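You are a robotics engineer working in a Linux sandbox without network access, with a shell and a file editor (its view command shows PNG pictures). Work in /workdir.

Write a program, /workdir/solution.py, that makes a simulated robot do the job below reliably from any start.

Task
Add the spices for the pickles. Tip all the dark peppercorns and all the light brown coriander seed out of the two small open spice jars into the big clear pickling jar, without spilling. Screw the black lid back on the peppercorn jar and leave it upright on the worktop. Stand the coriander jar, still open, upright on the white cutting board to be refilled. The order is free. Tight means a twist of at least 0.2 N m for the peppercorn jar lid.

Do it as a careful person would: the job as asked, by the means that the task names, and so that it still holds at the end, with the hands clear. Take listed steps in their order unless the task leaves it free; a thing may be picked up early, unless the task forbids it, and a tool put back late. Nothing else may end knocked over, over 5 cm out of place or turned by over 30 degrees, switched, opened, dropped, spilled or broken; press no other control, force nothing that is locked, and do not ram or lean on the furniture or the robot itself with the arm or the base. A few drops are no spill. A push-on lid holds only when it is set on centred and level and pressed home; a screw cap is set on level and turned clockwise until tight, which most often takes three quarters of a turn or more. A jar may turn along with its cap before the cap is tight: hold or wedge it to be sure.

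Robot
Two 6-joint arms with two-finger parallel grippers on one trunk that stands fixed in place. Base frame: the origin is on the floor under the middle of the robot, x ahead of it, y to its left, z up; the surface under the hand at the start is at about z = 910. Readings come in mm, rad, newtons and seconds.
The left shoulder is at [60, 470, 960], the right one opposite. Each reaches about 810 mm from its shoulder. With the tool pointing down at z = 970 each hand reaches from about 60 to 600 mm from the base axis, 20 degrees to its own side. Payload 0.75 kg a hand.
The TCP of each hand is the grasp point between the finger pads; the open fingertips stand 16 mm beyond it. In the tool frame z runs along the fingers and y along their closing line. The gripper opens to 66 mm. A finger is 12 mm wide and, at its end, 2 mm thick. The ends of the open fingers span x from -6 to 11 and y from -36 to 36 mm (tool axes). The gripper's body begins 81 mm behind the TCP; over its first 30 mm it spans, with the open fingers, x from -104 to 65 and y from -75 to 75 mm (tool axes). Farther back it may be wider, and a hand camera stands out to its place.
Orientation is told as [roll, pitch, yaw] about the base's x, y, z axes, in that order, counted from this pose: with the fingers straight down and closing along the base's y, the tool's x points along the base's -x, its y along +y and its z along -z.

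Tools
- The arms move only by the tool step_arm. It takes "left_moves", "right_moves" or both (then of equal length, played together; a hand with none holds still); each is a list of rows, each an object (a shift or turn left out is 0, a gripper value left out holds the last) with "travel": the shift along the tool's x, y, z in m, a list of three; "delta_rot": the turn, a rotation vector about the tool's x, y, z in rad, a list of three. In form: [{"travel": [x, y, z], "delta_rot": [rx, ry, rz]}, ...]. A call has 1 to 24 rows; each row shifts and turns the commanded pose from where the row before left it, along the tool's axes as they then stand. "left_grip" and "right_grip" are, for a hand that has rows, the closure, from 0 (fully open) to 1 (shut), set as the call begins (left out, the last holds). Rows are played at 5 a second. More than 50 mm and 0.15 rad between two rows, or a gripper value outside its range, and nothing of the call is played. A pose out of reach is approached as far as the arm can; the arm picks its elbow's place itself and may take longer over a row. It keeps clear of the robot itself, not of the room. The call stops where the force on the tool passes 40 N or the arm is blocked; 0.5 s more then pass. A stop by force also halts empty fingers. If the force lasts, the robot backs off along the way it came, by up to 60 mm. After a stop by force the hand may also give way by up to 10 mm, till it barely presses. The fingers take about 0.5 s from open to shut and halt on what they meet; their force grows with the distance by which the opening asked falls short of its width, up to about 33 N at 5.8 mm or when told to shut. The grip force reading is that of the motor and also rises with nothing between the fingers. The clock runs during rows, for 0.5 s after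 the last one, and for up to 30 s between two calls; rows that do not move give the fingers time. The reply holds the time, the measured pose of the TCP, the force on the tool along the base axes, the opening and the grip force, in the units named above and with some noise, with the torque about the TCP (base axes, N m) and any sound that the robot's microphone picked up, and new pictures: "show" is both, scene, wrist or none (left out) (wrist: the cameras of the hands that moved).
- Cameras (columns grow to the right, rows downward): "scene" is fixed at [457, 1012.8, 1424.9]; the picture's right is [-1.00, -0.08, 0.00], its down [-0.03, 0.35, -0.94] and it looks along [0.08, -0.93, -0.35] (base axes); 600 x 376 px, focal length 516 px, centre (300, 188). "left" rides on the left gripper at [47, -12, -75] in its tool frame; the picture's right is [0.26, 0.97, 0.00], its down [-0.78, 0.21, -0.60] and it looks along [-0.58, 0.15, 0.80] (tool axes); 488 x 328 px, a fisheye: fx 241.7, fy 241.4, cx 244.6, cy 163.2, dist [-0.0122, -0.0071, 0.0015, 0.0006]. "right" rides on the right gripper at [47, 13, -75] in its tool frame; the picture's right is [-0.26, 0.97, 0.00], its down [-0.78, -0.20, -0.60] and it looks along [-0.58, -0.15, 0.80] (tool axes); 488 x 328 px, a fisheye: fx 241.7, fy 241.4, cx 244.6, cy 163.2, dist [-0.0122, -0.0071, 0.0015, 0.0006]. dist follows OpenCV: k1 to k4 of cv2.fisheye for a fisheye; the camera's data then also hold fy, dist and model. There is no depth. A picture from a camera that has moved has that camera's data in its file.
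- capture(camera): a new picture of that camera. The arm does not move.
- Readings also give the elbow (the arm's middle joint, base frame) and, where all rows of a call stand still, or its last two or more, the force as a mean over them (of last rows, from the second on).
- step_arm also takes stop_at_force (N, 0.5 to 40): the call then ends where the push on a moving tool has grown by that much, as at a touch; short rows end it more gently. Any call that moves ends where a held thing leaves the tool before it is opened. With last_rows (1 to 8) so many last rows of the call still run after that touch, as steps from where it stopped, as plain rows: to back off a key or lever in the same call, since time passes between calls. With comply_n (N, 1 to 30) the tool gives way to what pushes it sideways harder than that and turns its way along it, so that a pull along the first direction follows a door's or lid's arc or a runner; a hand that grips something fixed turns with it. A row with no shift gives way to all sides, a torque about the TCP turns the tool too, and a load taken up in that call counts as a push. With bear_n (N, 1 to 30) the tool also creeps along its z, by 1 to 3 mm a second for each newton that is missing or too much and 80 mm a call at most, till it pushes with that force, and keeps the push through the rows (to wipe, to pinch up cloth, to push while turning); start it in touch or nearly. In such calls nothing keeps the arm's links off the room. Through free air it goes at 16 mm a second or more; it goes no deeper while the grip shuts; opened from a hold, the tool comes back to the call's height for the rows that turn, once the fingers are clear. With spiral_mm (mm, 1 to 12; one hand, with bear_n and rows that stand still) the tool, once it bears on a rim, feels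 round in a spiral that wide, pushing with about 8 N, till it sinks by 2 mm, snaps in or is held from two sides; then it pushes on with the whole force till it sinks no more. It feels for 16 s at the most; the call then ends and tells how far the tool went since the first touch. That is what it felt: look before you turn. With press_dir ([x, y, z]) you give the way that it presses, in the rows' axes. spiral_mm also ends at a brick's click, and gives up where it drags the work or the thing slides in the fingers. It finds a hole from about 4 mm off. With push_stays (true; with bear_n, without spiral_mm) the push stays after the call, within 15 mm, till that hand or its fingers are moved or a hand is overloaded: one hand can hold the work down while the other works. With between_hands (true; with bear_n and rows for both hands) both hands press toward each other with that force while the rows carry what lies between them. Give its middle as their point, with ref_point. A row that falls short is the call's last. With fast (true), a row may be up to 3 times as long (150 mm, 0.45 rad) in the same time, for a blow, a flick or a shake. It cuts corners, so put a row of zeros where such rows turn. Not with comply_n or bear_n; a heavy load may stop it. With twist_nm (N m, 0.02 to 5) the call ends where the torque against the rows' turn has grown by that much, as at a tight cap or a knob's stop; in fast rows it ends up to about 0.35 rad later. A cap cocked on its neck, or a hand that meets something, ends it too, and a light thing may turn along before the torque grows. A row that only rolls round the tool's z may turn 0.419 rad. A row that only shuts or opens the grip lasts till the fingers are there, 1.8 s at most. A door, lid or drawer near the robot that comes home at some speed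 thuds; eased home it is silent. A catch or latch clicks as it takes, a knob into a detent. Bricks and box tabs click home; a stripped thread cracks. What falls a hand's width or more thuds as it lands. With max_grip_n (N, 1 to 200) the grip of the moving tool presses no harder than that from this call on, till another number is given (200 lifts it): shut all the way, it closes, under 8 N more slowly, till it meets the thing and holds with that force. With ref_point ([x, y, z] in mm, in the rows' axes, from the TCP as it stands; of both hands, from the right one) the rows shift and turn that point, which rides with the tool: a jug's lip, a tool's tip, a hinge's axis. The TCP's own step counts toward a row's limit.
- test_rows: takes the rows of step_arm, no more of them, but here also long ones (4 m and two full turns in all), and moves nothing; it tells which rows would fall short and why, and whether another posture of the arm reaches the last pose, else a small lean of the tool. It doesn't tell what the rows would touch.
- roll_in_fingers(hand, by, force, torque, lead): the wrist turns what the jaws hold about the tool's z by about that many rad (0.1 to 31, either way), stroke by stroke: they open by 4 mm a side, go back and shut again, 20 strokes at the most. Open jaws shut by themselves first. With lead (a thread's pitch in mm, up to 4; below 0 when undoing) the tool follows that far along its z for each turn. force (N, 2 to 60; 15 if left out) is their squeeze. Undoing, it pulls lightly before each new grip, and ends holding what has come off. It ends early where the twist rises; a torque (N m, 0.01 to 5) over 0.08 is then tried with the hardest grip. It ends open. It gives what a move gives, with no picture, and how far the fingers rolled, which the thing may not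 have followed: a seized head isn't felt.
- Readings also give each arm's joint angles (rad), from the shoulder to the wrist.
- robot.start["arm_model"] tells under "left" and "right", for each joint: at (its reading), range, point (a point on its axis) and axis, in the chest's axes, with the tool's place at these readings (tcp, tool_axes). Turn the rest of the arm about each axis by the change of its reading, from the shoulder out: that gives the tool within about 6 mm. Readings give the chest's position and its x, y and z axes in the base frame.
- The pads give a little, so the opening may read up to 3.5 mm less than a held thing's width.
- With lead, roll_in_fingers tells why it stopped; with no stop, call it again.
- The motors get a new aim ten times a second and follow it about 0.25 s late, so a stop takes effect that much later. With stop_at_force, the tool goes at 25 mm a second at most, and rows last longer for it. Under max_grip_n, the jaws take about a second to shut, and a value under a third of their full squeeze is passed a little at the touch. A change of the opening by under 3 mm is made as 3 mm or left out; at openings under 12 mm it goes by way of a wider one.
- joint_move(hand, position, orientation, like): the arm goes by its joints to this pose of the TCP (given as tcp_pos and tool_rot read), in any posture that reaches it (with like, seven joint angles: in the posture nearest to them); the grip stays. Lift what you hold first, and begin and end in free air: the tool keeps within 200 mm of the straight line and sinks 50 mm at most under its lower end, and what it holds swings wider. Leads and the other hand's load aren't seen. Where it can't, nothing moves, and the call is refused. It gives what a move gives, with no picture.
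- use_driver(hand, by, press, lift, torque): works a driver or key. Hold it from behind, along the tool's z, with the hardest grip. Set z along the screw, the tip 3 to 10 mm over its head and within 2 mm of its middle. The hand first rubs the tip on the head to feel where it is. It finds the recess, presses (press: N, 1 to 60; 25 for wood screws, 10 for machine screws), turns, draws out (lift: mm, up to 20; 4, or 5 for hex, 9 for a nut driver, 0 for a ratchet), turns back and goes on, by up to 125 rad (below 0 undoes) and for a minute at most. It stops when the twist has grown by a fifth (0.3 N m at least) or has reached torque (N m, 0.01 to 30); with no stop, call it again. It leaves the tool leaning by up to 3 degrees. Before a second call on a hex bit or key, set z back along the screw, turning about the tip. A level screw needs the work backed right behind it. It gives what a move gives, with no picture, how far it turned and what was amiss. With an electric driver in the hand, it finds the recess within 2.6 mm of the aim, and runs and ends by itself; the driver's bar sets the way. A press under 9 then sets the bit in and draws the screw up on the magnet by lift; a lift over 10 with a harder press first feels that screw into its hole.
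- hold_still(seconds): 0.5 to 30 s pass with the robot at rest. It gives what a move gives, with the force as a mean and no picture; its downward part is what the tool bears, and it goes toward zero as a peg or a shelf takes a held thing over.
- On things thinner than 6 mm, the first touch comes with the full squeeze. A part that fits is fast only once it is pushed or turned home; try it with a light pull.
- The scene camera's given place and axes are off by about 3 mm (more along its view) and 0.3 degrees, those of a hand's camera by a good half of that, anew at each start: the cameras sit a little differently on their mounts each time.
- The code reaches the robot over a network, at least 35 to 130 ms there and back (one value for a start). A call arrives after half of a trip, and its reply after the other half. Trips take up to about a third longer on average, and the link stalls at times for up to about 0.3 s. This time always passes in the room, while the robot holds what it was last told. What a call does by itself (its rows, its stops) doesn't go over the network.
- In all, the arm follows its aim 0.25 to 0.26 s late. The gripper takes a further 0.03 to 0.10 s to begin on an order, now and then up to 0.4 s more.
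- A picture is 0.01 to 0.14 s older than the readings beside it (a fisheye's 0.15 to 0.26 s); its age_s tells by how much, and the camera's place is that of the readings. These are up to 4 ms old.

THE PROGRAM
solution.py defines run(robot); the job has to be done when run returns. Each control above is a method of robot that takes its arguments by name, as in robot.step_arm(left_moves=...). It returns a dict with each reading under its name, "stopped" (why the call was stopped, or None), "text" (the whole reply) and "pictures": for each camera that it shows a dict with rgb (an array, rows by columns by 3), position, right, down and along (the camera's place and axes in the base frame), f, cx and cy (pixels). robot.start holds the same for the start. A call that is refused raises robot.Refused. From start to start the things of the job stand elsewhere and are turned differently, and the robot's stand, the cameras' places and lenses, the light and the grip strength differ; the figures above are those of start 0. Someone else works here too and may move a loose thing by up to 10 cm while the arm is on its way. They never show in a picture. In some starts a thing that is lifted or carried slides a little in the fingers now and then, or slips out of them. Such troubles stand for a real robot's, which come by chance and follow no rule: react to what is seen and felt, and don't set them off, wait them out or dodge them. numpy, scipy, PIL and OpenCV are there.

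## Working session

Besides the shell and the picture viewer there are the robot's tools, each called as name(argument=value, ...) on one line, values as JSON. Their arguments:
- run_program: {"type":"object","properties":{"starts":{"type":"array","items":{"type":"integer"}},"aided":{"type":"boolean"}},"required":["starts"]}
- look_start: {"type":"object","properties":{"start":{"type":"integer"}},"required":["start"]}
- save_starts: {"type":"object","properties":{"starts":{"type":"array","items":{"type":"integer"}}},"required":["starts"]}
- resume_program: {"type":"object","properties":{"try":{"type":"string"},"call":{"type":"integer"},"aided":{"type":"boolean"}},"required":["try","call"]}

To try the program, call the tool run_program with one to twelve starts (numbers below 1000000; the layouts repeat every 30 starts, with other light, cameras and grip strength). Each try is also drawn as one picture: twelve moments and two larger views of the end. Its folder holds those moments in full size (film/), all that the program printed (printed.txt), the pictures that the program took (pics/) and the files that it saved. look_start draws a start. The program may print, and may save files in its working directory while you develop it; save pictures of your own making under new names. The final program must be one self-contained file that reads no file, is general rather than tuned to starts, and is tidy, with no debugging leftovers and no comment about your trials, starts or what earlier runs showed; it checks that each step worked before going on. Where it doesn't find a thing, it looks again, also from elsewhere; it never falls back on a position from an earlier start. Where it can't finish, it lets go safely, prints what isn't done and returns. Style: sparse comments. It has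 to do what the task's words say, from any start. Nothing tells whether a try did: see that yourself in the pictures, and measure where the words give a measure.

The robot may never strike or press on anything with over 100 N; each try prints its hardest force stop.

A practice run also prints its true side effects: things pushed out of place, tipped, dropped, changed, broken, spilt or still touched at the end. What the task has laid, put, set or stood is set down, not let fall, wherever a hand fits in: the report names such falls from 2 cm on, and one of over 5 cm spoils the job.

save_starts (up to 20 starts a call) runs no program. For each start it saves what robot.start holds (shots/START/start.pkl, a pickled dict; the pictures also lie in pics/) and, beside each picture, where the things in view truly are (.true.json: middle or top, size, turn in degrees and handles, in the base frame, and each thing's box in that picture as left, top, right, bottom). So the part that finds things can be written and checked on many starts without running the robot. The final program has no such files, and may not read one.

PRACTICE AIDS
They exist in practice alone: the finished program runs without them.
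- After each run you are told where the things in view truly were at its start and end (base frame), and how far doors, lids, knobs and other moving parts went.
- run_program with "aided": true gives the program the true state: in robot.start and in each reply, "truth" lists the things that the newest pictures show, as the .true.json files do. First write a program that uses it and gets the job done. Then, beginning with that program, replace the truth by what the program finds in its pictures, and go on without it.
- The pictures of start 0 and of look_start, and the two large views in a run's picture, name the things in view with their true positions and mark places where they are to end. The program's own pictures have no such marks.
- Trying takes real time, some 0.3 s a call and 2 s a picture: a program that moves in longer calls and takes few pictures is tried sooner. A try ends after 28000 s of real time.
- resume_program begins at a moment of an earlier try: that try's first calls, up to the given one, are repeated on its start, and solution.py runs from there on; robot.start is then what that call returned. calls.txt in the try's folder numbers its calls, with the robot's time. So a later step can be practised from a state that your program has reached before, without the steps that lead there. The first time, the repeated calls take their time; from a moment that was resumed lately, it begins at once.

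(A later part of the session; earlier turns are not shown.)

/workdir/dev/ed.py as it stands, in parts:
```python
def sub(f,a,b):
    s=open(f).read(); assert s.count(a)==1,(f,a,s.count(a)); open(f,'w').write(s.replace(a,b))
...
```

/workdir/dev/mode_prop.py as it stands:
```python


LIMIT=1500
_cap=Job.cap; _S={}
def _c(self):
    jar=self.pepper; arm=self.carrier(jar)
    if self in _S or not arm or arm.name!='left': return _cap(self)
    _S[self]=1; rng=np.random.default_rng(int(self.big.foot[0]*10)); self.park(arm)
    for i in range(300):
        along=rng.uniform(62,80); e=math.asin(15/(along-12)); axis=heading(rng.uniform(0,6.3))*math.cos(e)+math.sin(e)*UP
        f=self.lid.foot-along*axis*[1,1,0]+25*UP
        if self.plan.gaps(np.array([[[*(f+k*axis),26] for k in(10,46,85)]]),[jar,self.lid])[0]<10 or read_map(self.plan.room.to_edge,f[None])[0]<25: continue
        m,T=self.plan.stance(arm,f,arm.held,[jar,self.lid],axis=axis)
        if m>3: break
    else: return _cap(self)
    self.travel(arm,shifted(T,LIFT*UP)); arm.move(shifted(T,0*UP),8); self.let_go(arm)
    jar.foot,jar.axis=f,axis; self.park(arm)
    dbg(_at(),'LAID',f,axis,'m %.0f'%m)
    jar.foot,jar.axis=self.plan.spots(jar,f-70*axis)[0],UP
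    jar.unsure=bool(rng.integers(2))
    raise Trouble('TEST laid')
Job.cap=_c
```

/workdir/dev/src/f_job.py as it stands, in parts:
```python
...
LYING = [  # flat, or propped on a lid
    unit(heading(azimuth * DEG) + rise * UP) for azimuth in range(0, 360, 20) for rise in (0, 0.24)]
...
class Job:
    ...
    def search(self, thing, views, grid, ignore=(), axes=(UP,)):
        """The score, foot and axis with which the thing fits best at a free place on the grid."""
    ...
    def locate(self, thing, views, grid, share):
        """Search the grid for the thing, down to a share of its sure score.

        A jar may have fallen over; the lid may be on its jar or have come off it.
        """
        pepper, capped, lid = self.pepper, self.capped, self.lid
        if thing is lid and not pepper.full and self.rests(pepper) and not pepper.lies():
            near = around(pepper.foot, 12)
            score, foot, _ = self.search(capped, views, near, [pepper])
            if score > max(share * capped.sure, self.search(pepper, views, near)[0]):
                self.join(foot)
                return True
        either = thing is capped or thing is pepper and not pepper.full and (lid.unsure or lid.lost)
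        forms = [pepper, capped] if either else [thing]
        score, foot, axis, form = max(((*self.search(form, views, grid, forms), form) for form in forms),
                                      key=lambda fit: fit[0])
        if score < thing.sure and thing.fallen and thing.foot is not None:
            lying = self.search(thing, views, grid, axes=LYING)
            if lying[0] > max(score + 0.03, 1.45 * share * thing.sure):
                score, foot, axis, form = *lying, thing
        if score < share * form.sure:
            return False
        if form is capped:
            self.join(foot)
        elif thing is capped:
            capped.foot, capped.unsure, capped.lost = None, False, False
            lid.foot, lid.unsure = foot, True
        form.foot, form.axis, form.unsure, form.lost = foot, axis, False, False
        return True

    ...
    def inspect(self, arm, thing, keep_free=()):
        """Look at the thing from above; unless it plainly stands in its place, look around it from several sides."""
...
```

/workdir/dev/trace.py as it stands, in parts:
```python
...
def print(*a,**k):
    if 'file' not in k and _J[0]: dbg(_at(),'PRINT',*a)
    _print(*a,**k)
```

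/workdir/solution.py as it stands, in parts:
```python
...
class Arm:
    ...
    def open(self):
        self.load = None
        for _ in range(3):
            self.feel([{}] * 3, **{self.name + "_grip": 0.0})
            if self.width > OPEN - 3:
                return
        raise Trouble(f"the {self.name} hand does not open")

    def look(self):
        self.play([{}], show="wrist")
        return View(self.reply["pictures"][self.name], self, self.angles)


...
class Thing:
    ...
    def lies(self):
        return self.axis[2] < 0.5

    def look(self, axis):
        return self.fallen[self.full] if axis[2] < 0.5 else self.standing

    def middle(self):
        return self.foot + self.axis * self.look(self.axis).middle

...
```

```bash
cd /workdir/dev; cat src/b_view.py; grep -h "LYING" ../runs/03[0-6]*/dbg.txt | awk '{print $6, $7, $8, $0}' | grep -v "tilt \(9\|8\|7\|6\)[0-9]" | cut -c1-160 | head -40
```

```text
# ---------------------------------------------------------------- pictures

class View:
    """A hand camera's picture, with the camera's best known pose T."""

    def __init__(self, picture, arm, angles):
        self.arm, self.angles = arm, angles
        self.T = arm.camera(angles)
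        self.rgb = np.ascontiguousarray(picture["rgb"][..., :3])
        self.gray = cv2.cvtColor(self.rgb, cv2.COLOR_RGB2GRAY).astype(np.float32)
        self.focal = np.array([picture["f"], picture.get("fy", picture["f"])])
        self.centre = np.array([picture["cx"], picture["cy"]])
        self.dist = np.array(picture.get("dist", np.zeros(4)))
        self.colour = blur(np.log(self.rgb + 15.0), 0.7)
        self.edges = functools.cache(lambda scale: edge_field(self.colour, scale))

    def stretch(self, angle):
        k, square = self.dist, angle * angle
        return 1 + square * (k[0] + square * (k[1] + square * (k[2] + square * k[3])))

    def local(self, points):
        return (points - self.T[:3, 3]) @ self.T[:3, :3]

    def project(self, points):
        p = self.local(points)
        off = np.hypot(p[..., 0], p[..., 1]) + 1e-9
        angle = np.arctan2(off, p[..., 2])
        scale = angle * self.stretch(np.minimum(angle, 1.3)) / off
        return p[..., :2] * scale[..., None] * self.focal + self.centre

    def rays(self, pixels):
        """Directions in the base frame."""
        m = (pixels - self.centre) / self.focal
        off = np.linalg.norm(m, axis=-1) + 1e-9
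        angle = off
        for _ in range(4):
            angle = off / self.stretch(angle)
        return np.concatenate([m * (np.sin(angle) / off)[..., None], np.cos(angle)[..., None]],
                              -1) @ self.T[:3, :3].T

    def sample(self, image, points):
        """The image's values at a 2-D array of points, and which of them the fingers leave in view."""
        pixels = self.project(points).astype(np.float32)
        return (cv2.remap(image, pixels, None, cv2.INTER_LINEAR),
                cv2.remap(self.arm.window, pixels, None, cv2.INTER_NEAREST) > 0)


class Grid:
    """Square cells on a level plane; rows run along x."""

    def __init__(self, low, high, cell):
        self.low, self.cell = np.array(low, float), cell
        self.xy = np.dstack(np.meshgrid(np.arange(low[0], high[0], cell),
                                        np.arange(low[1], high[1], cell), indexing="ij"))
        self.shape = self.xy.shape[:2]

    def points(self, height=0.0):
        return np.dstack([self.xy, np.full(self.shape, TOP + height)])

    def place(self, index):
        return self.low + self.cell * np.asarray(index, float)

    def index(self, xy):
        return (np.asarray(xy)[..., :2] - self.low) / self.cell

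    def flatten(self, view, image, height=0.0):
        """The image as seen from straight above, and where that is to be trusted."""
        points = self.points(height)
        values, seen = view.sample(image, points)
        return values, seen & (unit(view.T[:3, 3] - points)[..., 2] > 0.4)


WORKTOP = Grid((200, -760), (900, 640), 2.0)


def blur(image, sigma):
    return cv2.GaussianBlur(np.asarray(image, np.float32), (0, 0), sigma)


def local_mean(image, seen, sigma):
    return blur(image * seen, sigma) / (blur(seen, sigma) + 1e-4)


def disc(radius):
    return cv2.getStructuringElement(cv2.MORPH_ELLIPSE, (2 * int(radius) + 1,) * 2)


def shrunk(mask, radius):
    return cv2.erode(mask.astype(np.uint8), disc(radius), borderValue=0) > 0


def grown(mask, radius):
    return cv2.dilate(mask.astype(np.uint8), disc(radius)) > 0


def edge_field(colour, scale):
    """At each pixel the edge's direction, with its angle doubled, as long as the edge stands out."""
    if scale > 1:
        colour = blur(colour, math.sqrt(scale ** 2 - 1))
    gx, gy = cv2.Sobel(colour, -1, 1, 0) * scale / 8, cv2.Sobel(colour, -1, 0, 1) * scale / 8
    xx, xy, yy = (blur(product.mean(axis=2), 0.6 * scale) for product in (gx * gx, gx * gy, gy * gy))
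    field = np.dstack([yy - xx, -2 * xy]) / (xx + yy + 0.05 ** 2 + 0.5 * blur(xx + yy, 4 * scale))[..., None]
    return field - 0.7 * blur(field, 5 * scale)


def pattern(gray, seen):
    """The fine pattern of a flattened picture, whatever its brightness."""
    log = np.log(gray + 10)
    return (local_mean(log, seen, 0.7) - local_mean(log, seen, 6)) * seen


def finger_window(views):
    """Pixels that the open fingers and the lens hood leave free: the others are dark in every view."""
    bright = np.percentile([blur(v.gray, 1) / np.percentile(v.gray, 80) for v in views], 85, axis=0)
    dark = grown(shrunk(bright < 0.42, 3), 3).astype(np.uint8)
    for outline in cv2.findContours(dark, cv2.RETR_EXTERNAL, cv2.CHAIN_APPROX_SIMPLE)[0]:
        if cv2.boundingRect(outline)[2] < dark.shape[1] / 2:
            cv2.fillConvexPoly(dark, cv2.convexHull(outline), 1)
    return shrunk(dark == 0, 3).astype(np.uint8)


# ---------------------------------------------------------------- calibration

ERROR_SPREAD = np.r_[np.array([2, 1, 1, 5, 2, 4]) * DEG,        # joint zeros
                     5, 5, 12, np.array([0.5, 0.5, 0.1]) * DEG,  # place of the arm's foot
                     2, 2, 2, np.full(3, 0.25 * DEG)]            # camera on its mount
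VIEW_SPREAD = np.repeat([0.6, 0.1 * DEG], 3)


def worktop_features(view):
    gray, seen = WORKTOP.flatten(view, view.gray)
    image = np.clip(128 + 250 * pattern(gray, seen), 0, 255).astype(np.uint8)
    finder = cv2.SIFT_create(1200, contrastThreshold=0.03, sigma=1.2, enable_precise_upscale=True)
    keys, looks = finder.detectAndCompute(image, shrunk(seen, 4).astype(np.uint8))
    return WORKTOP.place(np.reshape([key.pt[::-1] for key in keys], (-1, 2))), looks


def shared_points(views, reach):
    """For each two views, the rays along which both see the same specks of the worktop."""
    features = [worktop_features(view) for view in views]
    pairs = []
    for i, j in itertools.combinations(range(len(views)), 2):
        (a, looks_a), (b, looks_b) = features[i], features[j]
        if min(len(a), len(b)) < 20:
            continue
        near = (np.linalg.norm(a[:, None] - b[None], axis=2) < reach).astype(np.uint8)
        found = [m[0] for m in cv2.BFMatcher().knnMatch(looks_a, looks_b, 2, mask=near)
                 if m and m[0].distance < min(280, 0.8 * m[-1].distance if len(m) > 1 else 280)]
        if len(found) < 15:
            continue
        a, b = a[[m.queryIdx for m in found]], b[[m.trainIdx for m in found]]
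        good = cv2.findHomography(a, b, cv2.RANSAC, 2.5)[1].ravel() > 0
        if good.sum() >= 15:
            rays = [unit(views[k].local(np.c_[xy[good], np.full(good.sum(), TOP)]))
                    for k, xy in ((i, a), (j, b))]
            pairs.append((i, j, *rays))
    return pairs


def on_worktop(camera, rays):
    d = rays @ camera[:3, :3].T
    return camera[:3, 3] + d * ((TOP - camera[2, 3]) / d[:, 2])[:, None]


def mismatch(A, B, rays_a, rays_b):
    """How far, in about pixels, camera B's rays miss where camera A's rays meet the worktop."""
    return 240 * (unit((on_worktop(A, rays_a) - B[:3, 3]) @ B[:3, :3]) - rays_b)


def adjust(arms, views, pairs, slacks):
    """Fit the arms' errors and the views' poses so that the shared points agree."""
    first = 6 * len(views)
    size = len(ERROR_SPREAD)
    steps = np.diag(VIEW_SPREAD / 100)
    for slack in slacks:
        H = np.zeros((first + size * len(arms),) * 2)
        g = np.zeros(len(H))

        def add(columns, J, residual, weight=1.0):
            H[np.ix_(columns, columns)] += (J.T * weight) @ J
            g[columns] += (J.T * weight) @ residual

        own = {arm: first + size * k + np.arange(size) for k, arm in enumerate(arms)}
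        for arm in arms:
            add(own[arm], np.diag(1 / ERROR_SPREAD), arm.error / ERROR_SPREAD)
        for k, view in enumerate(views):
            model = view.arm.camera(view.angles)
            J = np.transpose([difference(view.arm.camera(view.angles, view.arm.error + step), model)
                              for step in np.diag(ERROR_SPREAD / 100)]) / (ERROR_SPREAD / 100)
            add(np.r_[6 * k:6 * k + 6, own[view.arm]], np.c_[np.eye(6), -J] / VIEW_SPREAD[:, None],
                difference(view.T, model) / VIEW_SPREAD)
        misses = []
        for i, j, a, b in pairs:
            A, B = views[i].T, views[j].T
            miss = mismatch(A, B, a, b)
            moved = ([mismatch(nudged(A, step), B, a, b) for step in steps]
                     + [mismatch(A, nudged(B, step), a, b) for step in steps])
            J = (np.array(moved) - miss).reshape(12, -1).T / np.tile(VIEW_SPREAD / 100, 2)
            misses.append(np.linalg.norm(miss, axis=1))
            add(np.r_[6 * i:6 * i + 6, 6 * j:6 * j + 6], J, miss.ravel(),
                np.repeat(1 / (1 + (misses[-1] / slack) ** 2), 3))
        change = -np.linalg.solve(H, g)
        for k, view in enumerate(views):
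            view.T = nudged(view.T, change[6 * k:6 * k + 6])
        for arm in arms:
            arm.error = arm.error + change[own[arm]]
    return float(np.median(np.concatenate(misses)))


def calibrate(arms, views):
    """Fit the arms' errors; returns the specks that were seen to lie in the worktop's plane."""
    for arm in arms:
        arm.window = finger_window([view for view in views if view.arm is arm])
    for reach, slacks in ((200, (50, 20, 5, 2, 1)), (12, (2, 1, 0.5, 0.5))):
        pairs = shared_points(views, reach)
        if len(pairs) < len(views):
            raise Trouble("the worktop's pattern is not seen well enough to calibrate the arms")
        miss = adjust(arms, views, pairs, slacks)
    if miss > 1:
        raise Trouble("the pictures of the worktop do not agree")
    return np.vstack([on_worktop(views[i].T, a)[np.linalg.norm(mismatch(views[i].T, views[j].T, a, b), axis=1) < 1]
                      for i, j, a, b in pairs])
3 112 0.26 222 504s    search peppercorn jar 3 112 0.26 [332.1 146.3 934. ] LYING err [ -21.5 -204.1] 
18 140 0.13 232 533s    search peppercorn jar 18 140 0.13 [283.2 185.5 934. ] LYING err [ -78.1 -133.7] 
18 140 0.13 285 644s    search peppercorn jar 18 140 0.13 [341.3  88.1 934. ] LYING err [  5.6 107.5] 
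3 112 0.23 135 305s    search peppercorn jar 3 112 0.23 [446.6 252.7 934. ] LYING err [-7770.9 29470.8] tilt 108
18 140 0.12 179 411s    search peppercorn jar 18 140 0.12 [ 326.4 -309.   934. ] LYING err [-7895.  28929.6] tilt 108
18 140 0.11 220 528s    search peppercorn jar 18 140 0.11 [ 327.6 -313.1  934. ] LYING err [-7893.8 28925.5] tilt 108
18 140 0.12 260 644s    search peppercorn jar 18 140 0.12 [ 334.1 -476.3  934. ] LYING err [-7887.3 28759.1] tilt 108
18 140 0.13 304 766s    search peppercorn jar 18 140 0.13 [442.2 245.7 934. ] LYING err [-7775.3 29463.8] tilt 108
18 140 0.13 344 882s    search peppercorn jar 18 140 0.13 [ 334.  -329.2  934. ] LYING err [-7886.1 28919. ] tilt 108
18 140 0.12 385 1000s    search peppercorn jar 18 140 0.12 [ 336.2 -315.6  934. ] LYING err [-7884.9 28927.9] tilt 108
18 140 0.11 426 1118s    search peppercorn jar 18 140 0.11 [369.8 201.3 934. ] LYING err [-7779.2 29399.7] tilt 108
18 140 0.12 466 1235s    search peppercorn jar 18 140 0.12 [ 337.4 -319.   934. ] LYING err [-7883.8 28922.8] tilt 108
```

```bash
cd /workdir; cat dev/slips.py; grep -l "left the tool\|slipped" runs/0[2-3]*/printed.txt | wc -l; ls -d runs/0[2-3]* | wc -l; grep -h "left the tool\|slipped" runs/0[2-3]*/dbg.txt | grep -v PRINT | cut -c1-230; grep -H "slipped" runs/0[2-3]*/printed.txt
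```

```text
import pickle,glob,sys,numpy as np
for d in sorted(sum([glob.glob(f'/workdir/runs/{p}*/') for p in sys.argv[1:]],[])):
    L=pickle.load(open(d+'log.pkl','rb')); out=[]
    for h in('left','right'):
        on=None
        for i,(n,k,r) in enumerate(L):
            w,f=r[h+'_gripper_width'],r[h+'_finger_force']
            if k.get(h+'_grip')==1 and w>30: on=(i,r['t'],r[h+'_tcp_pos'],w); continue
            if on and k.get(h+'_grip')==0:
                if r['t']-on[1]>0 and zmax-on[2][2]>28: out.append((on[1],'%s%d:%.0fs'%(h[0],on[3],r['t']-on[1])))
                on=None
            zmax=r[h+'_tcp_pos'][2] if not on or i==on[0]+1 else max(zmax,r[h+'_tcp_pos'][2])
            if on and (f<8 or w<on[3]-7 or 'left the tool' in (r['stopped'] or '')):
                p=L[i-1][2]
                out.append((on[1],'\n   SLIP %s call %d w0 %.1f held %.1f-%.1fs dz %.0f-%.0f rows %d w %.1f f %.0f %s %s\n  '%(h,i,on[3],p['t']-on[1],r['t']-on[1],p[h+'_tcp_pos'][2]-on[2][2],r[h+'_tcp_pos'][2]-on[2][2],len(k.get(h+'_moves',[])),w,f,(r['stopped'] or '')[:17],[l for l in r['text'].split('\n') if l.startswith('heard')]))); on=None
    print(d.split('/')[-2],*[o[1] for o in sorted(out)])
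38
168
227 426s    FEEL left  stopped in row 8 (left hand): the held thing left the tool; the commanded pose is now the  ['heard: thud'] F [-1.4, 1.0, -1.7] Mz -0.16 -0.04 tcp [ 503.   227.9 1248.5] roll 97
57 139s    FEEL right  stopped in row 6 (right hand): the held thing left the tool; the commanded pose is now the [] F [0.5, -0.3, 1.8] Mz 0.03 0.02 tcp [ 432.6 -205.1 1150.6] roll -77
280 537s    FEEL left  stopped in row 4 (left hand): the held thing left the tool; the commanded pose is now the  [] F [-5.7, 7.5, -5.9] Mz -0.03 0.02 tcp [ 332.2   95.8 1068.9] roll -116
59 150s    FEEL left  stopped in row 6 (left hand): the held thing left the tool; the commanded pose is now the  [] F [-11.3, 19.9, -7.6] Mz -0.18 -0.07 tcp [ 516.8  -98.6 1104.6] roll -42
108 244s    FEEL left  stopped in row 4 (left hand): the held thing left the tool; the commanded pose is now the  [] F [-0.5, -2.2, 0.1] Mz 0.3 -0.02 tcp [ 409.7  302.  1073.3] roll 108
137 303s    FEEL left  stopped in row 6 (left hand): the held thing left the tool; the commanded pose is now the  [] F [-1.1, -0.7, 1.2] Mz 0.16 0.05 tcp [ 438.2  259.5 1110.9] roll 104
130 292s    FEEL left  stopped in row 5 (left hand): the held thing left the tool; the commanded pose is now the  [] F [-1.3, -2.6, -0.6] Mz 0.22 -0.01 tcp [ 388.1  232.7 1174.9] roll 103
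278 642s    FEEL left  stopped in row 5 (left hand): the held thing left the tool; the commanded pose is now the  [] F [-3.0, -0.8, -3.7] Mz 0.0 -0.02 tcp [ 323.4  484.4 1097.7] roll 1
108 239s    FEEL left  stopped in row 7 (left hand): the held thing left the tool; the commanded pose is now the  ['heard: thud'] F [-3.6, 2.4, -4.7] Mz -0.18 -0.05 tcp [ 534.5  252.6 1182.7] roll -62
55 140s    FEEL left  stopped in row 4 (left hand): the held thing left the tool; the commanded pose is now the  [] F [-1.6, 0.6, -1.3] Mz -0.12 0.03 tcp [ 459.1  152.5 1042.6] roll 112
77 185s    FEEL left  stopped in row 4 (left hand): the held thing left the tool; the commanded pose is now the  [] F [-2.2, 0.8, -1.7] Mz -0.09 0.0 tcp [ 490.8  176.1 1000.4] roll 133
193 415s    FEEL left  stopped in row 8 (left hand): the held thing left the tool; the commanded pose is now the  [] F [-1.2, 2.2, -1.7] Mz 0.12 0.01 tcp [ 381.2   57.2 1013.6] roll -133
105 244s    FEEL left  stopped in row 5 (left hand): the held thing left the tool; the commanded pose is now the  [] F [-0.3, 0.4, 0.0] Mz -0.03 -0.01 tcp [ 433.   217.1 1107.4] roll 91
100 240s    FEEL left  stopped in row 5 (left hand): the held thing left the tool; the commanded pose is now the  [] F [2.0, -0.2, 0.5] Mz -0.24 -0.02 tcp [ 468.   181.8 1137.2] roll -66
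173 421s    FEEL left  stopped in row 14 (left hand): the held thing left the tool; the commanded pose is now the ['heard: thud'] F [0.6, -1.1, 0.3] Mz -0.02 0.01 tcp [ 443.7   51.  1184.4] roll 89
102 242s    FEEL left  stopped in row 5 (left hand): the held thing left the tool; the commanded pose is now the  [] F [1.1, -0.5, 2.7] Mz 0.04 -0.11 tcp [ 317.9  123.9 1131.1] roll -71
56 143s    FEEL right  stopped in row 7 (right hand): the held thing left the tool; the commanded pose is now the ['heard: thud'] F [-0.4, 0.1, -0.5] Mz -0.01 -0.13 tcp [ 363.3  -90.7 1171.7] roll -79
49 137s    FEEL left  stopped in row 2 (right hand): the held thing left the tool; the commanded pose is now the [] F [11.4, -0.2, 10.5] Mz 0.03 0.0 tcp [ 309.1  465.2 1158.2] roll -0
182 401s    FEEL right  stopped in row 8 (right hand): the held thing left the tool; the commanded pose is now the [] F [1.7, 0.7, 2.5] Mz 0.01 -0.24 tcp [ 484.7 -302.5 1050. ] roll -116
51 133s    FEEL right  stopped in row 6 (right hand): the held thing left the tool; the commanded pose is now the [] F [-2.1, 1.0, 0.7] Mz -0.01 -0.38 tcp [ 451.8 -205.9 1145.2] roll -63
53 136s    FEEL right  stopped in row 4 (right hand): the held thing left the tool; the commanded pose is now the [] F [-1.0, 1.0, -0.3] Mz 0.04 -0.06 tcp [ 408.9 -198.8 1001.5] roll -144
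186 417s    FEEL left  stopped in row 6 (left hand): the held thing left the tool; the commanded pose is now the  ['heard: thud'] F [0.2, -2.6, 0.6] Mz 0.12 -0.06 tcp [ 400.4  198.  1114.1] roll 101
153 342s    FEEL right  stopped in row 24 (right hand): the held thing left the tool; the commanded pose is now th ['heard: thud'] F [-3.4, -2.0, -2.9] Mz 0.04 0.0 tcp [ 509.  -167.2 1158.6] roll 7
127 287s    FEEL right  stopped in row 7 (right hand): the held thing left the tool; the commanded pose is now the ['heard: thud'] F [3.3, 0.4, 0.9] Mz -0.01 -0.16 tcp [ 461.4 -153.7 1067.2] roll -103
155 359s    FEEL right  stopped in row 4 (right hand): the held thing left the tool; the commanded pose is now the [] F [-0.9, -0.6, -0.7] Mz -0.01 -0.05 tcp [ 467.2 -148.7  972.6] roll 78
83 195s    FEEL left  stopped in row 13 (left hand): the held thing left the tool; the commanded pose is now the ['heard: thud'] F [-0.8, 1.1, -0.9] Mz -0.09 -0.07 tcp [ 455.9   23.3 1136.6] roll -33
runs/020_start10/printed.txt:Trouble: the coriander jar has slipped out of the fingers
runs/020_start10/printed.txt:Trouble: the coriander jar has slipped out of the fingers
runs/020_start10/printed.txt:Trouble: the peppercorn jar has slipped out of the fingers
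runs/020_start7/printed.txt:Trouble: the peppercorn jar has slipped out of the fingers
runs/021_start5/printed.txt:Trouble: the peppercorn jar has slipped out of the fingers
runs/021_start7/printed.txt:Trouble: the peppercorn jar has slipped out of the fingers
runs/022_start19/printed.txt:Trouble: the coriander jar has slipped out of the fingers
runs/022_start19/printed.txt:Trouble: the peppercorn jar has slipped out of the fingers
runs/022_start6/printed.txt:Trouble: the black lid has slipped out of the fingers
runs/025_start14/printed.txt:Trouble: the black lid has slipped out of the fingers
runs/026_start14/printed.txt:Trouble: the coriander jar has slipped out of the fingers
runs/026_start62/printed.txt:Trouble: the coriander jar has slipped out of the fingers
runs/027_start90/printed.txt:Trouble: the black lid has slipped out of the fingers
runs/027_start93/printed.txt:Trouble: the black lid has slipped out of the fingers
runs/027_start95/printed.txt:Trouble: the black lid has slipped out of the fingers
runs/027_start96/printed.txt:Trouble: the black lid has slipped out of the fingers
runs/027_start99/printed.txt:Trouble: the black lid has slipped out of the fingers
runs/028_start124/printed.txt:Trouble: the coriander jar has slipped out of the fingers
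runs/028_start136/printed.txt:Trouble: the peppercorn jar has slipped out of the fingers
runs/028_start143/printed.txt:Trouble: the coriander jar has slipped out of the fingers
runs/030_start178/printed.txt:Trouble: the coriander jar has slipped out of the fingers
runs/033_start254/printed.txt:Trouble: the coriander jar has slipped out of the fingers
runs/036_start270/printed.txt:Trouble: the coriander jar has slipped out of the fingers
runs/036_start282/printed.txt:Trouble: the peppercorn jar has slipped out of the fingers
```

```bash
cd /workdir/dev; cp -r src src_v8; python - <<'E'
from ed import *
import inspect
print(inspect.getsource(sub))
sub(F,'''            lying = self.search(thing, views, grid, axes=LYING)
            if lying[0] > max(score + 0.03, 1.45 * share * thing.sure):
                score, foot, axis, form = *lying, thing
''','''            fit, base, along = self.search(thing, views, grid, axes=LYING)
            confirmed = len(views) > 3 or thing.lies() and np.linalg.norm(
                base + along * thing.look(along).middle - thing.middle()) < 25
            if fit > max(score + 0.03, (1.15 if confirmed else 1.45) * share * thing.sure):
                score, foot, axis, form = fit, base, along, thing
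''')
E
grep -n -B3 -A12 "axes=LYING" src/f_job.py; ./build.sh "trace.py mode_prop.py"; python -c "import ast;ast.parse(open('../solution.py').read())"; cat build.sh; cat devwrap.py | head -40
```

```text
def sub(f,a,b):
    s=open(f).read(); assert s.count(a)==1,(f,a,s.count(a)); open(f,'w').write(s.replace(a,b))

119-        score, foot, axis, form = max(((*self.search(form, views, grid, forms), form) for form in forms),
120-                                      key=lambda fit: fit[0])
121-        if score < thing.sure and thing.fallen and thing.foot is not None:
122:            fit, base, along = self.search(thing, views, grid, axes=LYING)
123-            confirmed = len(views) > 3 or thing.lies() and np.linalg.norm(
124-                base + along * thing.look(along).middle - thing.middle()) < 25
125-            if fit > max(score + 0.03, (1.15 if confirmed else 1.45) * share * thing.sure):
126-                score, foot, axis, form = fit, base, along, thing
127-        if score < share * form.sure:
128-            return False
129-        if form is capped:
130-            self.join(foot)
131-        elif thing is capped:
132-            capped.foot, capped.unsure, capped.lost = None, False, False
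133-            lid.foot, lid.unsure = foot, True
134-        form.foot, form.axis, form.unsure, form.lost = foot, axis, False, False
#!/bin/bash
cd /workdir/dev
cat src/[a-y]_*.py $1 devwrap.py > ../solution.py && python3 -m py_compile ../solution.py


import pickle, traceback
class Recorder:
    def __init__(s, robot):
        s.r = robot; s.Refused = robot.Refused; s.old = []
        if 'REPLAY' in globals() and REPLAY:
            s.old = pickle.load(open(f'/workdir/runs/{REPLAY[0]}/log.pkl', 'rb'))[:REPLAY[1] + 1]
        s.start = s.old[0][2] if s.old else robot.start
        s.log = [('start', {}, dict(s.start))]
    def __getattr__(s, n):
        f = getattr(s.r, n)
        def g(**k):
            if len(s.log) < len(s.old):
                assert s.old[len(s.log)][0] == n and list(s.old[len(s.log)][1]) == list(k), (len(s.log), n, list(k))
                r = s.old[len(s.log)][2]
            else:
                if s.log[-1][2]['t'] > globals().get('LIMIT', 1100): raise RuntimeError('dev time limit')
                r = f(**k)
            s.log.append((n, k, dict(r))); return r
        return g
_F = None
def dbg(*a):
    global _F
    if _F is None: _F = open('dbg.txt', 'w')
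    with np.printoptions(precision=1, suppress=True, linewidth=200):
        print(*a, file=_F, flush=True)
_run = run
def run(robot):
    global _F
    _F = None
    r = Recorder(robot)
    try: _run(r)
    except Exception as e: print('EXC',repr(e)); dbg(' < '.join(f'{f.name}:{f.lineno}' for f in traceback.extract_tb(e.__traceback__)[::-1] if f.name!='g'),repr(e))
    finally: pickle.dump(r.log, open('log.pkl', 'wb'))
```

run_program(starts=[273,277,333,337,339,344], aided=true)

```text
start 273: the program ran to its end; ended at 793 s after 365 calls; force stops 0; side effects: none; picture: runs/037_start273/film.png
truly, at the start (base frame, mm): peppercorn jar middle [410.0, 227.0, 956.0], turned 93.0 degrees; pickling jar middle [472.0, 14.0, 1005.0], turned 79.0 degrees; coriander jar middle [465.0, -210.0, 956.0], turned 103.0 degrees; cutting board top [699.0, -360.0, 920.0], turned -90.0 degrees; pickling cucumber middle [610.0, -337.0, 934.0], turned -132.0 degrees; pickling cucumber middle [586.0, -239.0, 935.0], turned -112.0 degrees; top drawer middle [509.0, 428.0, 784.0], slid to 0.0 (shut 0.0, open 475.0); peppercorn jar lid middle [380.0, 120.0, 917.0], turned -90.0 degrees; pickling cucumber middle [617.0, -255.0, 934.0], turned -113.0 degrees; jar lid middle [650.0, 340.0, 916.0], turned -90.0 degrees
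truly, at the end (base frame, mm): peppercorn jar middle [406.0, 196.0, 956.0], turned 86.0 degrees; pickling jar middle [472.0, 14.0, 1005.0], turned 80.0 degrees; coriander jar middle [659.0, -464.0, 966.0], turned 98.0 degrees; cutting board top [699.0, -360.0, 920.0], turned -90.0 degrees; peppercorn jar lid middle [406.0, 196.0, 999.0], turned 53.0 degrees; pickling cucumber middle [610.0, -337.0, 934.0], turned -132.0 degrees; pickling cucumber middle [586.0, -239.0, 935.0], turned -112.0 degrees; jar lid middle [650.0, 340.0, 916.0], turned -90.0 degrees; pickling cucumber middle [617.0, -255.0, 934.0], turned -113.0 degrees
truly, parts that move: top drawer slides from 0 (shut) to 475 (open) mm: 0 at the start, 0 to 0 on the way, 0 at the end; kitchen scale tare button slides from 0 (shut) to 2 (open) mm: -0 at the start, -0 to -0 on the way, -0 at the end; browning dial turns from 0 (shut) to 250 (open) degrees: 0 at the start, 0 to 0 on the way, 0 at the end; cancel button slides from 0 (shut) to 2 (open) mm: -0 at the start, -0 to -0 on the way, -0 at the end
Trouble: TEST laid
Trouble: the peppercorn jar has been moved
Trouble: the peppercorn jar is not seen where it was
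The lid holds a twist of 0.34 N m.
All done.

start 277: the program ran to its end; ended at 703 s after 334 calls; force stops 0; side effects: none; picture: runs/037_start277/film.png
truly, at the start (base frame, mm): peppercorn jar middle [464.0, 227.0, 956.0], turned 138.0 degrees; pickling jar middle [468.0, 33.0, 1005.0], turned 85.0 degrees; coriander jar middle [441.0, -121.0, 956.0], turned 159.0 degrees; cutting board top [699.0, -310.0, 920.0], turned -90.0 degrees; peppercorn jar lid middle [380.0, 170.0, 917.0], turned -90.0 degrees; pickling cucumber middle [610.0, -287.0, 934.0], turned -132.0 degrees; top drawer middle [509.0, 478.0, 784.0], slid to 0.0 (shut 0.0, open 475.0); jar lid middle [650.0, 390.0, 916.0], turned -90.0 degrees
truly, at the end (base frame, mm): peppercorn jar middle [332.0, 150.0, 956.0], turned 145.0 degrees; pickling jar middle [468.0, 33.0, 1005.0], turned 85.0 degrees; coriander jar middle [645.0, -414.0, 966.0], turned 135.0 degrees; cutting board top [699.0, -310.0, 920.0], turned -90.0 degrees; peppercorn jar lid middle [332.0, 150.0, 999.0], turned -51.0 degrees; pickling cucumber middle [610.0, -287.0, 934.0], turned -132.0 degrees; jar lid middle [650.0, 390.0, 916.0], turned -90.0 degrees
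truly, parts that move: top drawer slides from 0 (shut) to 475 (open) mm: 0 at the start, 0 to 0 on the way, 0 at the end; kitchen scale tare button slides from 0 (shut) to 2 (open) mm: -0 at the start, -0 to -0 on the way, -0 at the end; browning dial turns from 0 (shut) to 250 (open) degrees: 0 at the start, 0 to 0 on the way, 0 at the end
Trouble: TEST laid
Trouble: the peppercorn jar has fallen over
Trouble: the peppercorn jar has been moved
The lid holds a twist of 0.36 N m.
All done.

start 333: the program ran to its end; ended at 810 s after 416 calls; force stops 0; side effects: none; picture: runs/037_start333/film.png
truly, at the start (base frame, mm): peppercorn jar middle [410.0, 227.0, 956.0], turned 93.0 degrees; pickling jar middle [472.0, 14.0, 1005.0], turned 79.0 degrees; coriander jar middle [465.0, -210.0, 956.0], turned 103.0 degrees; cutting board top [699.0, -360.0, 920.0], turned -90.0 degrees; pickling cucumber middle [610.0, -337.0, 934.0], turned -132.0 degrees; pickling cucumber middle [586.0, -239.0, 935.0], turned -112.0 degrees; top drawer middle [509.0, 428.0, 784.0], slid to 0.0 (shut 0.0, open 475.0); peppercorn jar lid middle [380.0, 120.0, 917.0], turned -90.0 degrees; pickling cucumber middle [617.0, -255.0, 934.0], turned -113.0 degrees; jar lid middle [650.0, 340.0, 916.0], turned -90.0 degrees
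truly, at the end (base frame, mm): peppercorn jar middle [308.0, 74.0, 956.0], turned 62.0 degrees; pickling jar middle [472.0, 14.0, 1005.0], turned 80.0 degrees; coriander jar middle [660.0, -463.0, 966.0], turned 98.0 degrees; cutting board top [699.0, -360.0, 920.0], turned -90.0 degrees; pickling cucumber middle [610.0, -337.0, 934.0], turned -132.0 degrees; pickling cucumber middle [586.0, -239.0, 935.0], turned -112.0 degrees; peppercorn jar lid middle [308.0, 74.0, 999.0], turned -117.0 degrees; pickling cucumber middle [617.0, -255.0, 934.0], turned -113.0 degrees; jar lid middle [650.0, 340.0, 916.0], turned -90.0 degrees
truly, parts that move: top drawer slides from 0 (shut) to 475 (open) mm: 0 at the start, 0 to 0 on the way, 0 at the end; kitchen scale tare button slides from 0 (shut) to 2 (open) mm: -0 at the start, -0 to -0 on the way, -0 at the end; cancel button slides from 0 (shut) to 2 (open) mm: -0 at the start, -0 to -0 on the way, -0 at the end; browning dial turns from 0 (shut) to 250 (open) degrees: 0 at the start, 0 to 0 on the way, 0 at the end; second drawer slides from 0 (shut) to 475 (open) mm: 0 at the start, 0 to 0 on the way, 0 at the end
Trouble: TEST laid
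Trouble: the black lid is not seen where it was
Trouble: the peppercorn jar has fallen over
Trouble: the black lid is not found
The lid holds a twist of 0.37 N m.
All done.

start 337: the program ran to its end; ended at 776 s after 364 calls; force stops 0; side effects: none; picture: runs/037_start337/film.png
truly, at the start (base frame, mm): peppercorn jar middle [464.0, 227.0, 956.0], turned 138.0 degrees; pickling jar middle [468.0, 33.0, 1005.0], turned 85.0 degrees; coriander jar middle [441.0, -121.0, 956.0], turned 159.0 degrees; cutting board top [699.0, -310.0, 920.0], turned -90.0 degrees; peppercorn jar lid middle [380.0, 170.0, 917.0], turned -90.0 degrees; pickling cucumber middle [610.0, -287.0, 934.0], turned -132.0 degrees; top drawer middle [509.0, 478.0, 784.0], slid to 0.0 (shut 0.0, open 475.0); jar lid middle [650.0, 390.0, 916.0], turned -90.0 degrees
truly, at the end (base frame, mm): peppercorn jar middle [320.0, 135.0, 956.0], turned -142.0 degrees; pickling jar middle [468.0, 33.0, 1005.0], turned 85.0 degrees; coriander jar middle [661.0, -408.0, 966.0], turned 150.0 degrees; cutting board top [699.0, -310.0, 920.0], turned -90.0 degrees; peppercorn jar lid middle [320.0, 135.0, 999.0], turned -108.0 degrees; pickling cucumber middle [610.0, -287.0, 934.0], turned -132.0 degrees; top drawer middle [509.0, 478.0, 784.0], slid to 0.0 (shut 0.0, open 475.0); jar lid middle [650.0, 390.0, 916.0], turned -90.0 degrees
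truly, parts that move: top drawer slides from 0 (shut) to 475 (open) mm: 0 at the start, 0 to 0 on the way, 0 at the end; kitchen scale tare button slides from 0 (shut) to 2 (open) mm: -0 at the start, -0 to -0 on the way, -0 at the end; browning dial turns from 0 (shut) to 250 (open) degrees: 0 at the start, 0 to 0 on the way, 0 at the end; cancel button slides from 0 (shut) to 2 (open) mm: -0 at the start, -0 to -0 on the way, -0 at the end; second drawer slides from 0 (shut) to 475 (open) mm: 0 at the start, 0 to 0 on the way, 0 at the end
Trouble: TEST laid
Trouble: the peppercorn jar is not seen where it was
Trouble: the black lid has been moved
The lid holds a twist of 0.58 N m.
All done.

start 339: the program ran to its end; ended at 1077 s after 462 calls; force stops 0; side effects: none; picture: runs/037_start339/film.png
truly, at the start (base frame, mm): peppercorn jar middle [430.0, 229.0, 956.0], turned 98.0 degrees; pickling jar middle [409.0, 40.0, 1005.0], turned -1.0 degrees; coriander jar middle [427.0, -159.0, 956.0], turned -3.0 degrees; peppercorn jar lid middle [330.0, 170.0, 917.0], turned -90.0 degrees; kitchen scale tare button middle [574.0, 615.0, 929.0], slid to -0.0 (shut 0.0, open 2.0); pickling cucumber middle [560.0, -287.0, 934.0], turned -132.0 degrees; jar lid middle [600.0, 390.0, 916.0], turned -90.0 degrees; pickling cucumber middle [536.0, -189.0, 935.0], turned -112.0 degrees; pickling cucumber middle [567.0, -205.0, 934.0], turned -113.0 degrees; cutting board middle [649.0, -329.0, 915.0], turned -89.0 degrees
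truly, at the end (base frame, mm): peppercorn jar middle [308.0, 199.0, 956.0], turned 65.0 degrees; pickling jar middle [409.0, 40.0, 1005.0], turned -1.0 degrees; coriander jar middle [606.0, -408.0, 966.0], turned -9.0 degrees; cutting board top [649.0, -310.0, 920.0], turned -90.0 degrees; peppercorn jar lid middle [308.0, 199.0, 999.0], turned -58.0 degrees; pickling cucumber middle [560.0, -287.0, 934.0], turned -132.0 degrees; jar lid middle [600.0, 390.0, 916.0], turned -90.0 degrees; pickling cucumber middle [536.0, -189.0, 935.0], turned -112.0 degrees; pickling cucumber middle [567.0, -205.0, 934.0], turned -113.0 degrees; cutting board middle [649.0, -329.0, 915.0], turned -89.0 degrees
truly, parts that move: kitchen scale tare button slides from 0 (shut) to 2 (open) mm: -0 at the start, -0 to -0 on the way, -0 at the end; top drawer slides from 0 (shut) to 475 (open) mm: 0 at the start, 0 to 0 on the way, 0 at the end; browning dial turns from 0 (shut) to 250 (open) degrees: 0 at the start, 0 to 0 on the way, 0 at the end; cancel button slides from 0 (shut) to 2 (open) mm: -0 at the start, -0 to -0 on the way, -0 at the end; wall cupboard light button slides from 0 (shut) to 2 (open) mm: -0 at the start, -0 to -0 on the way, -0 at the end; second drawer slides from 0 (shut) to 475 (open) mm: 0 at the start, 0 to 0 on the way, 0 at the end
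Trouble: TEST laid
Trouble: the black lid has been moved
Trouble: the peppercorn jar is not seen where it was
Trouble: the left hand has no room at the peppercorn jar
Trouble: the left hand has no room at the peppercorn jar
Trouble: the left hand has no room at the peppercorn jar
Trouble: the left hand has no room at the peppercorn jar
Trouble: the left hand has no room at the peppercorn jar
The lid holds a twist of 0.48 N m.
All done.

start 344: the program ran to its end; ended at 643 s after 322 calls; force stops 0; side effects: none; picture: runs/037_start344/film.png
truly, at the start (base frame, mm): peppercorn jar middle [387.0, 239.0, 956.0], turned 91.0 degrees; pickling jar middle [489.0, 118.0, 1005.0], turned 104.0 degrees; coriander jar middle [476.0, -170.0, 956.0], turned -111.0 degrees; cutting board top [699.0, -310.0, 920.0], turned -90.0 degrees; peppercorn jar lid middle [380.0, 170.0, 917.0], turned -90.0 degrees; pickling cucumber middle [610.0, -287.0, 934.0], turned -132.0 degrees; top drawer middle [509.0, 478.0, 784.0], slid to 0.0 (shut 0.0, open 475.0); jar lid middle [650.0, 390.0, 916.0], turned -90.0 degrees
truly, at the end (base frame, mm): peppercorn jar middle [309.0, 57.0, 956.0], turned 57.0 degrees; pickling jar middle [489.0, 118.0, 1005.0], turned 104.0 degrees; coriander jar middle [636.0, -417.0, 966.0], turned -91.0 degrees; cutting board top [699.0, -310.0, 920.0], turned -90.0 degrees; pickling cucumber middle [610.0, -287.0, 934.0], turned -132.0 degrees; top drawer middle [509.0, 478.0, 784.0], slid to 0.0 (shut 0.0, open 475.0); jar lid middle [650.0, 390.0, 916.0], turned -90.0 degrees; peppercorn jar lid middle [309.0, 57.0, 999.0], turned -170.0 degrees
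truly, parts that move: top drawer slides from 0 (shut) to 475 (open) mm: 0 at the start, 0 to 0 on the way, 0 at the end; kitchen scale tare button slides from 0 (shut) to 2 (open) mm: -0 at the start, -0 to -0 on the way, -0 at the end; browning dial turns from 0 (shut) to 250 (open) degrees: 0 at the start, 0 to 0 on the way, 0 at the end; cancel button slides from 0 (shut) to 2 (open) mm: -0 at the start, -0 to -0 on the way, -0 at the end; second drawer slides from 0 (shut) to 475 (open) mm: 0 at the start, 0 to 0 on the way, 0 at the end
The lid holds a twist of 0.32 N m.
All done.
```

```bash
cd /workdir; grep -A150 LAID runs/037_start339/dbg.txt | grep -v "release\|park" | cut -c1-170 | head -90
```

```text
125 292s LAID [390.  202.7 935. ] [-0.8 -0.5  0.3] m 10
125 292s PRINT Trouble: TEST laid
127 294s > cap
127 294s > take left black lid 
127 294s > inspect left black lid
129 304s    search black lid 1 12 0.13 [342.8 174.6 910. ]  err [41.8 -2.4] 
131 308s    search black lid 1 12 0.16 [320.2 183.5 910. ]  err [19.2  6.5] 
133 314s    search black lid 1 12 0.13 [324.1 172.9 910. ]  err [23.1 -4.1] 
133 314s    search capped jar 3 12 0.05 [457.5 238.  910. ]  err [91.5 83. ] tilt 90
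133 314s    search peppercorn jar 3 12 0.05 [450.7 226.9 910. ]  err [84.7 71.9] tilt 90
133 314s    search black lid 3 112 0.54 [302.3 177.2 910. ]  err [1.3 0.2] 
133 314s PRINT Trouble: the black lid has been moved
136 322s > cap
136 322s > take left black lid 
136 322s > inspect left black lid
138 332s    search black lid 1 12 0.55 [303.8 176.1 910. ]  err [ 2.8 -0.9] 
138 332s > inspect left peppercorn jar
140 335s    search peppercorn jar 1 12 0.10 [462.7 222.5 910. ]  err [96.7 67.5] tilt 90
142 339s    search peppercorn jar 1 12 0.11 [467.4 242.2 910. ]  err [101.4  87.2] tilt 90
144 345s    search peppercorn jar 1 12 0.11 [467.4 241.9 910. ]  err [101.4  86.9] tilt 90
144 345s    search peppercorn jar 3 112 0.14 [340.2 119.5 910. ]  err [-25.8 -35.5] tilt 90
144 345s    search peppercorn jar 3 112 0.24 [406.9 179.6 934. ] LYING err [0.6 1.4] tilt 90
144 345s PRINT Trouble: the peppercorn jar is not seen where it was
147 368s > survey
187 455s    search peppercorn jar 18 140 0.07 [ 624.8 -296.8  910. ]  err [ 258.8 -451.8] tilt 90
187 455s    search peppercorn jar 18 140 0.17 [405.5 182.6 934. ] LYING err [0.9 1.6] tilt 90
187 455s > stand_up peppercorn jar
187 455s > take left peppercorn jar 
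187 455s > inspect left peppercorn jar
193 499s    search peppercorn jar 3 112 0.16 [267.  151.2 910. ]  err [-99.   -3.8] tilt 90
193 499s    search peppercorn jar 3 112 0.28 [416.5 165.2 934. ] LYING err [ 6.8 -5.7] tilt 90
193 499s PRINT Trouble: the left hand has no room at the peppercorn jar
196 520s > stand_up peppercorn jar
196 520s > take left peppercorn jar 
196 520s > inspect left peppercorn jar
202 534s    search peppercorn jar 3 112 0.13 [262.   52.3 910. ]  err [-104.  -102.7] tilt 90
202 534s    search peppercorn jar 3 112 0.29 [408.8 176.6 934. ] LYING err [ 2.5 -1.6] tilt 90
202 534s PRINT Trouble: the left hand has no room at the peppercorn jar
205 554s > survey
244 638s    search black lid 18 140 0.30 [301.5 178.5 910. ]  err [0.5 1.5] 
244 638s    search peppercorn jar 18 140 0.08 [476.  -19.6 910. ]  err [ 110.  -174.6] tilt 90
244 638s    search peppercorn jar 18 140 0.17 [407.2 179.6 934. ] LYING err [0.9 1.4] tilt 90
244 638s > stand_up peppercorn jar
244 638s > take left peppercorn jar 
244 638s > inspect left peppercorn jar
250 682s    search peppercorn jar 3 112 0.16 [220.3 112.6 910. ]  err [-145.7  -42.4] tilt 90
250 682s    search peppercorn jar 3 112 0.30 [407.3 179.  934. ] LYING err [ 1.8 -0.6] tilt 90
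250 682s PRINT Trouble: the left hand has no room at the peppercorn jar
253 702s > stand_up peppercorn jar
253 702s > take left peppercorn jar 
253 702s > inspect left peppercorn jar
259 716s    search peppercorn jar 3 112 0.16 [266.5 150.9 910. ]  err [-99.5  -4.1] tilt 90
259 716s    search peppercorn jar 3 112 0.30 [407.2 178.6 934. ] LYING err [ 1.7 -1. ] tilt 90
259 716s PRINT Trouble: the left hand has no room at the peppercorn jar
262 736s > stand_up peppercorn jar
262 736s > take left peppercorn jar 
262 736s > inspect left peppercorn jar
268 750s    search peppercorn jar 3 112 0.16 [265.3 150.5 910. ]  err [-100.7   -4.5] tilt 90
268 750s    search peppercorn jar 3 112 0.30 [407.1 178.6 934. ] LYING err [ 1.6 -1. ] tilt 90
268 750s PRINT Trouble: the left hand has no room at the peppercorn jar
271 770s > stand_up peppercorn jar
271 770s > take left peppercorn jar 
271 770s > inspect left peppercorn jar
277 784s    search peppercorn jar 3 112 0.14 [263.2  54.1 910. ]  err [-102.8 -100.9] tilt 90
277 784s    search peppercorn jar 3 112 0.30 [409.6 176.  934. ] LYING err [ 2.5 -0.8] tilt 90
278 802s    settled 2.5 2.3 0.8
279 803s    glance peppercorn jar [-3.5  5.   0. ] err [-1.   4.1]
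282 807s    settled 1.5 1.5 0.2
284 810s > put left [408. 184. 910.]
287 817s    refit peppercorn jar 0.14 foot [-0.9  0.  -0.3] 0.0 err [0.8 1.6 0.6] tilt 1/2 w 46.6
290 820s    settled 1.5 1.0 0.2
294 826s    glance peppercorn jar [1.5 1.3 0. ] err [-1.5  4.3]
294 826s > cap
294 826s > take left black lid 
294 826s > inspect left black lid
296 837s    search black lid 1 12 0.58 [302.4 177.2 910. ]  err [1.4 0.2] 
296 837s > inspect left peppercorn jar
298 839s    search peppercorn jar 1 12 0.30 [414.8 181.2 910. ]  err [3.8 0.2] 
300 846s    settled 2.5 1.9 0.5
301 846s    pin lid 0.73 [-0.9 -0.2 -1.2] err [ 0.5 -0. ] z 917 t 0
301 846s    glance black lid [-0.9 -0.2 -1.2] err [ 0.5 -0. ]
304 850s    settled 1.5 1.2 0.4
305 851s    pin lid 0.77 [-0.4 -0.4  0.8] err [ 1.  -0.2] z 917 t 0
305 851s    glance black lid [-0.4 -0.4  0.8] err [ 1.  -0.2]
307 854s > put left [344. 280. 910.]
309 861s    pin lid 0.65 [-0.1 -0.8 -0.5] err [ 1. -0.] z 957 t 1
309 861s    refit black lid 0.26 foot [-0.8 -0.   0.5] 0.0 err [ 1.1  0.  -0.4] tilt 0/1 w 39.2
312 865s    settled 1.5 1.5 0.2
316 870s    pin lid 0.65 [ 0.6 -0.9 -0.8] err [1.4 0.2] z 917 t 0
316 870s    glance black lid [ 1.4  1.2 -0.8] err [1.4 0.2]
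```

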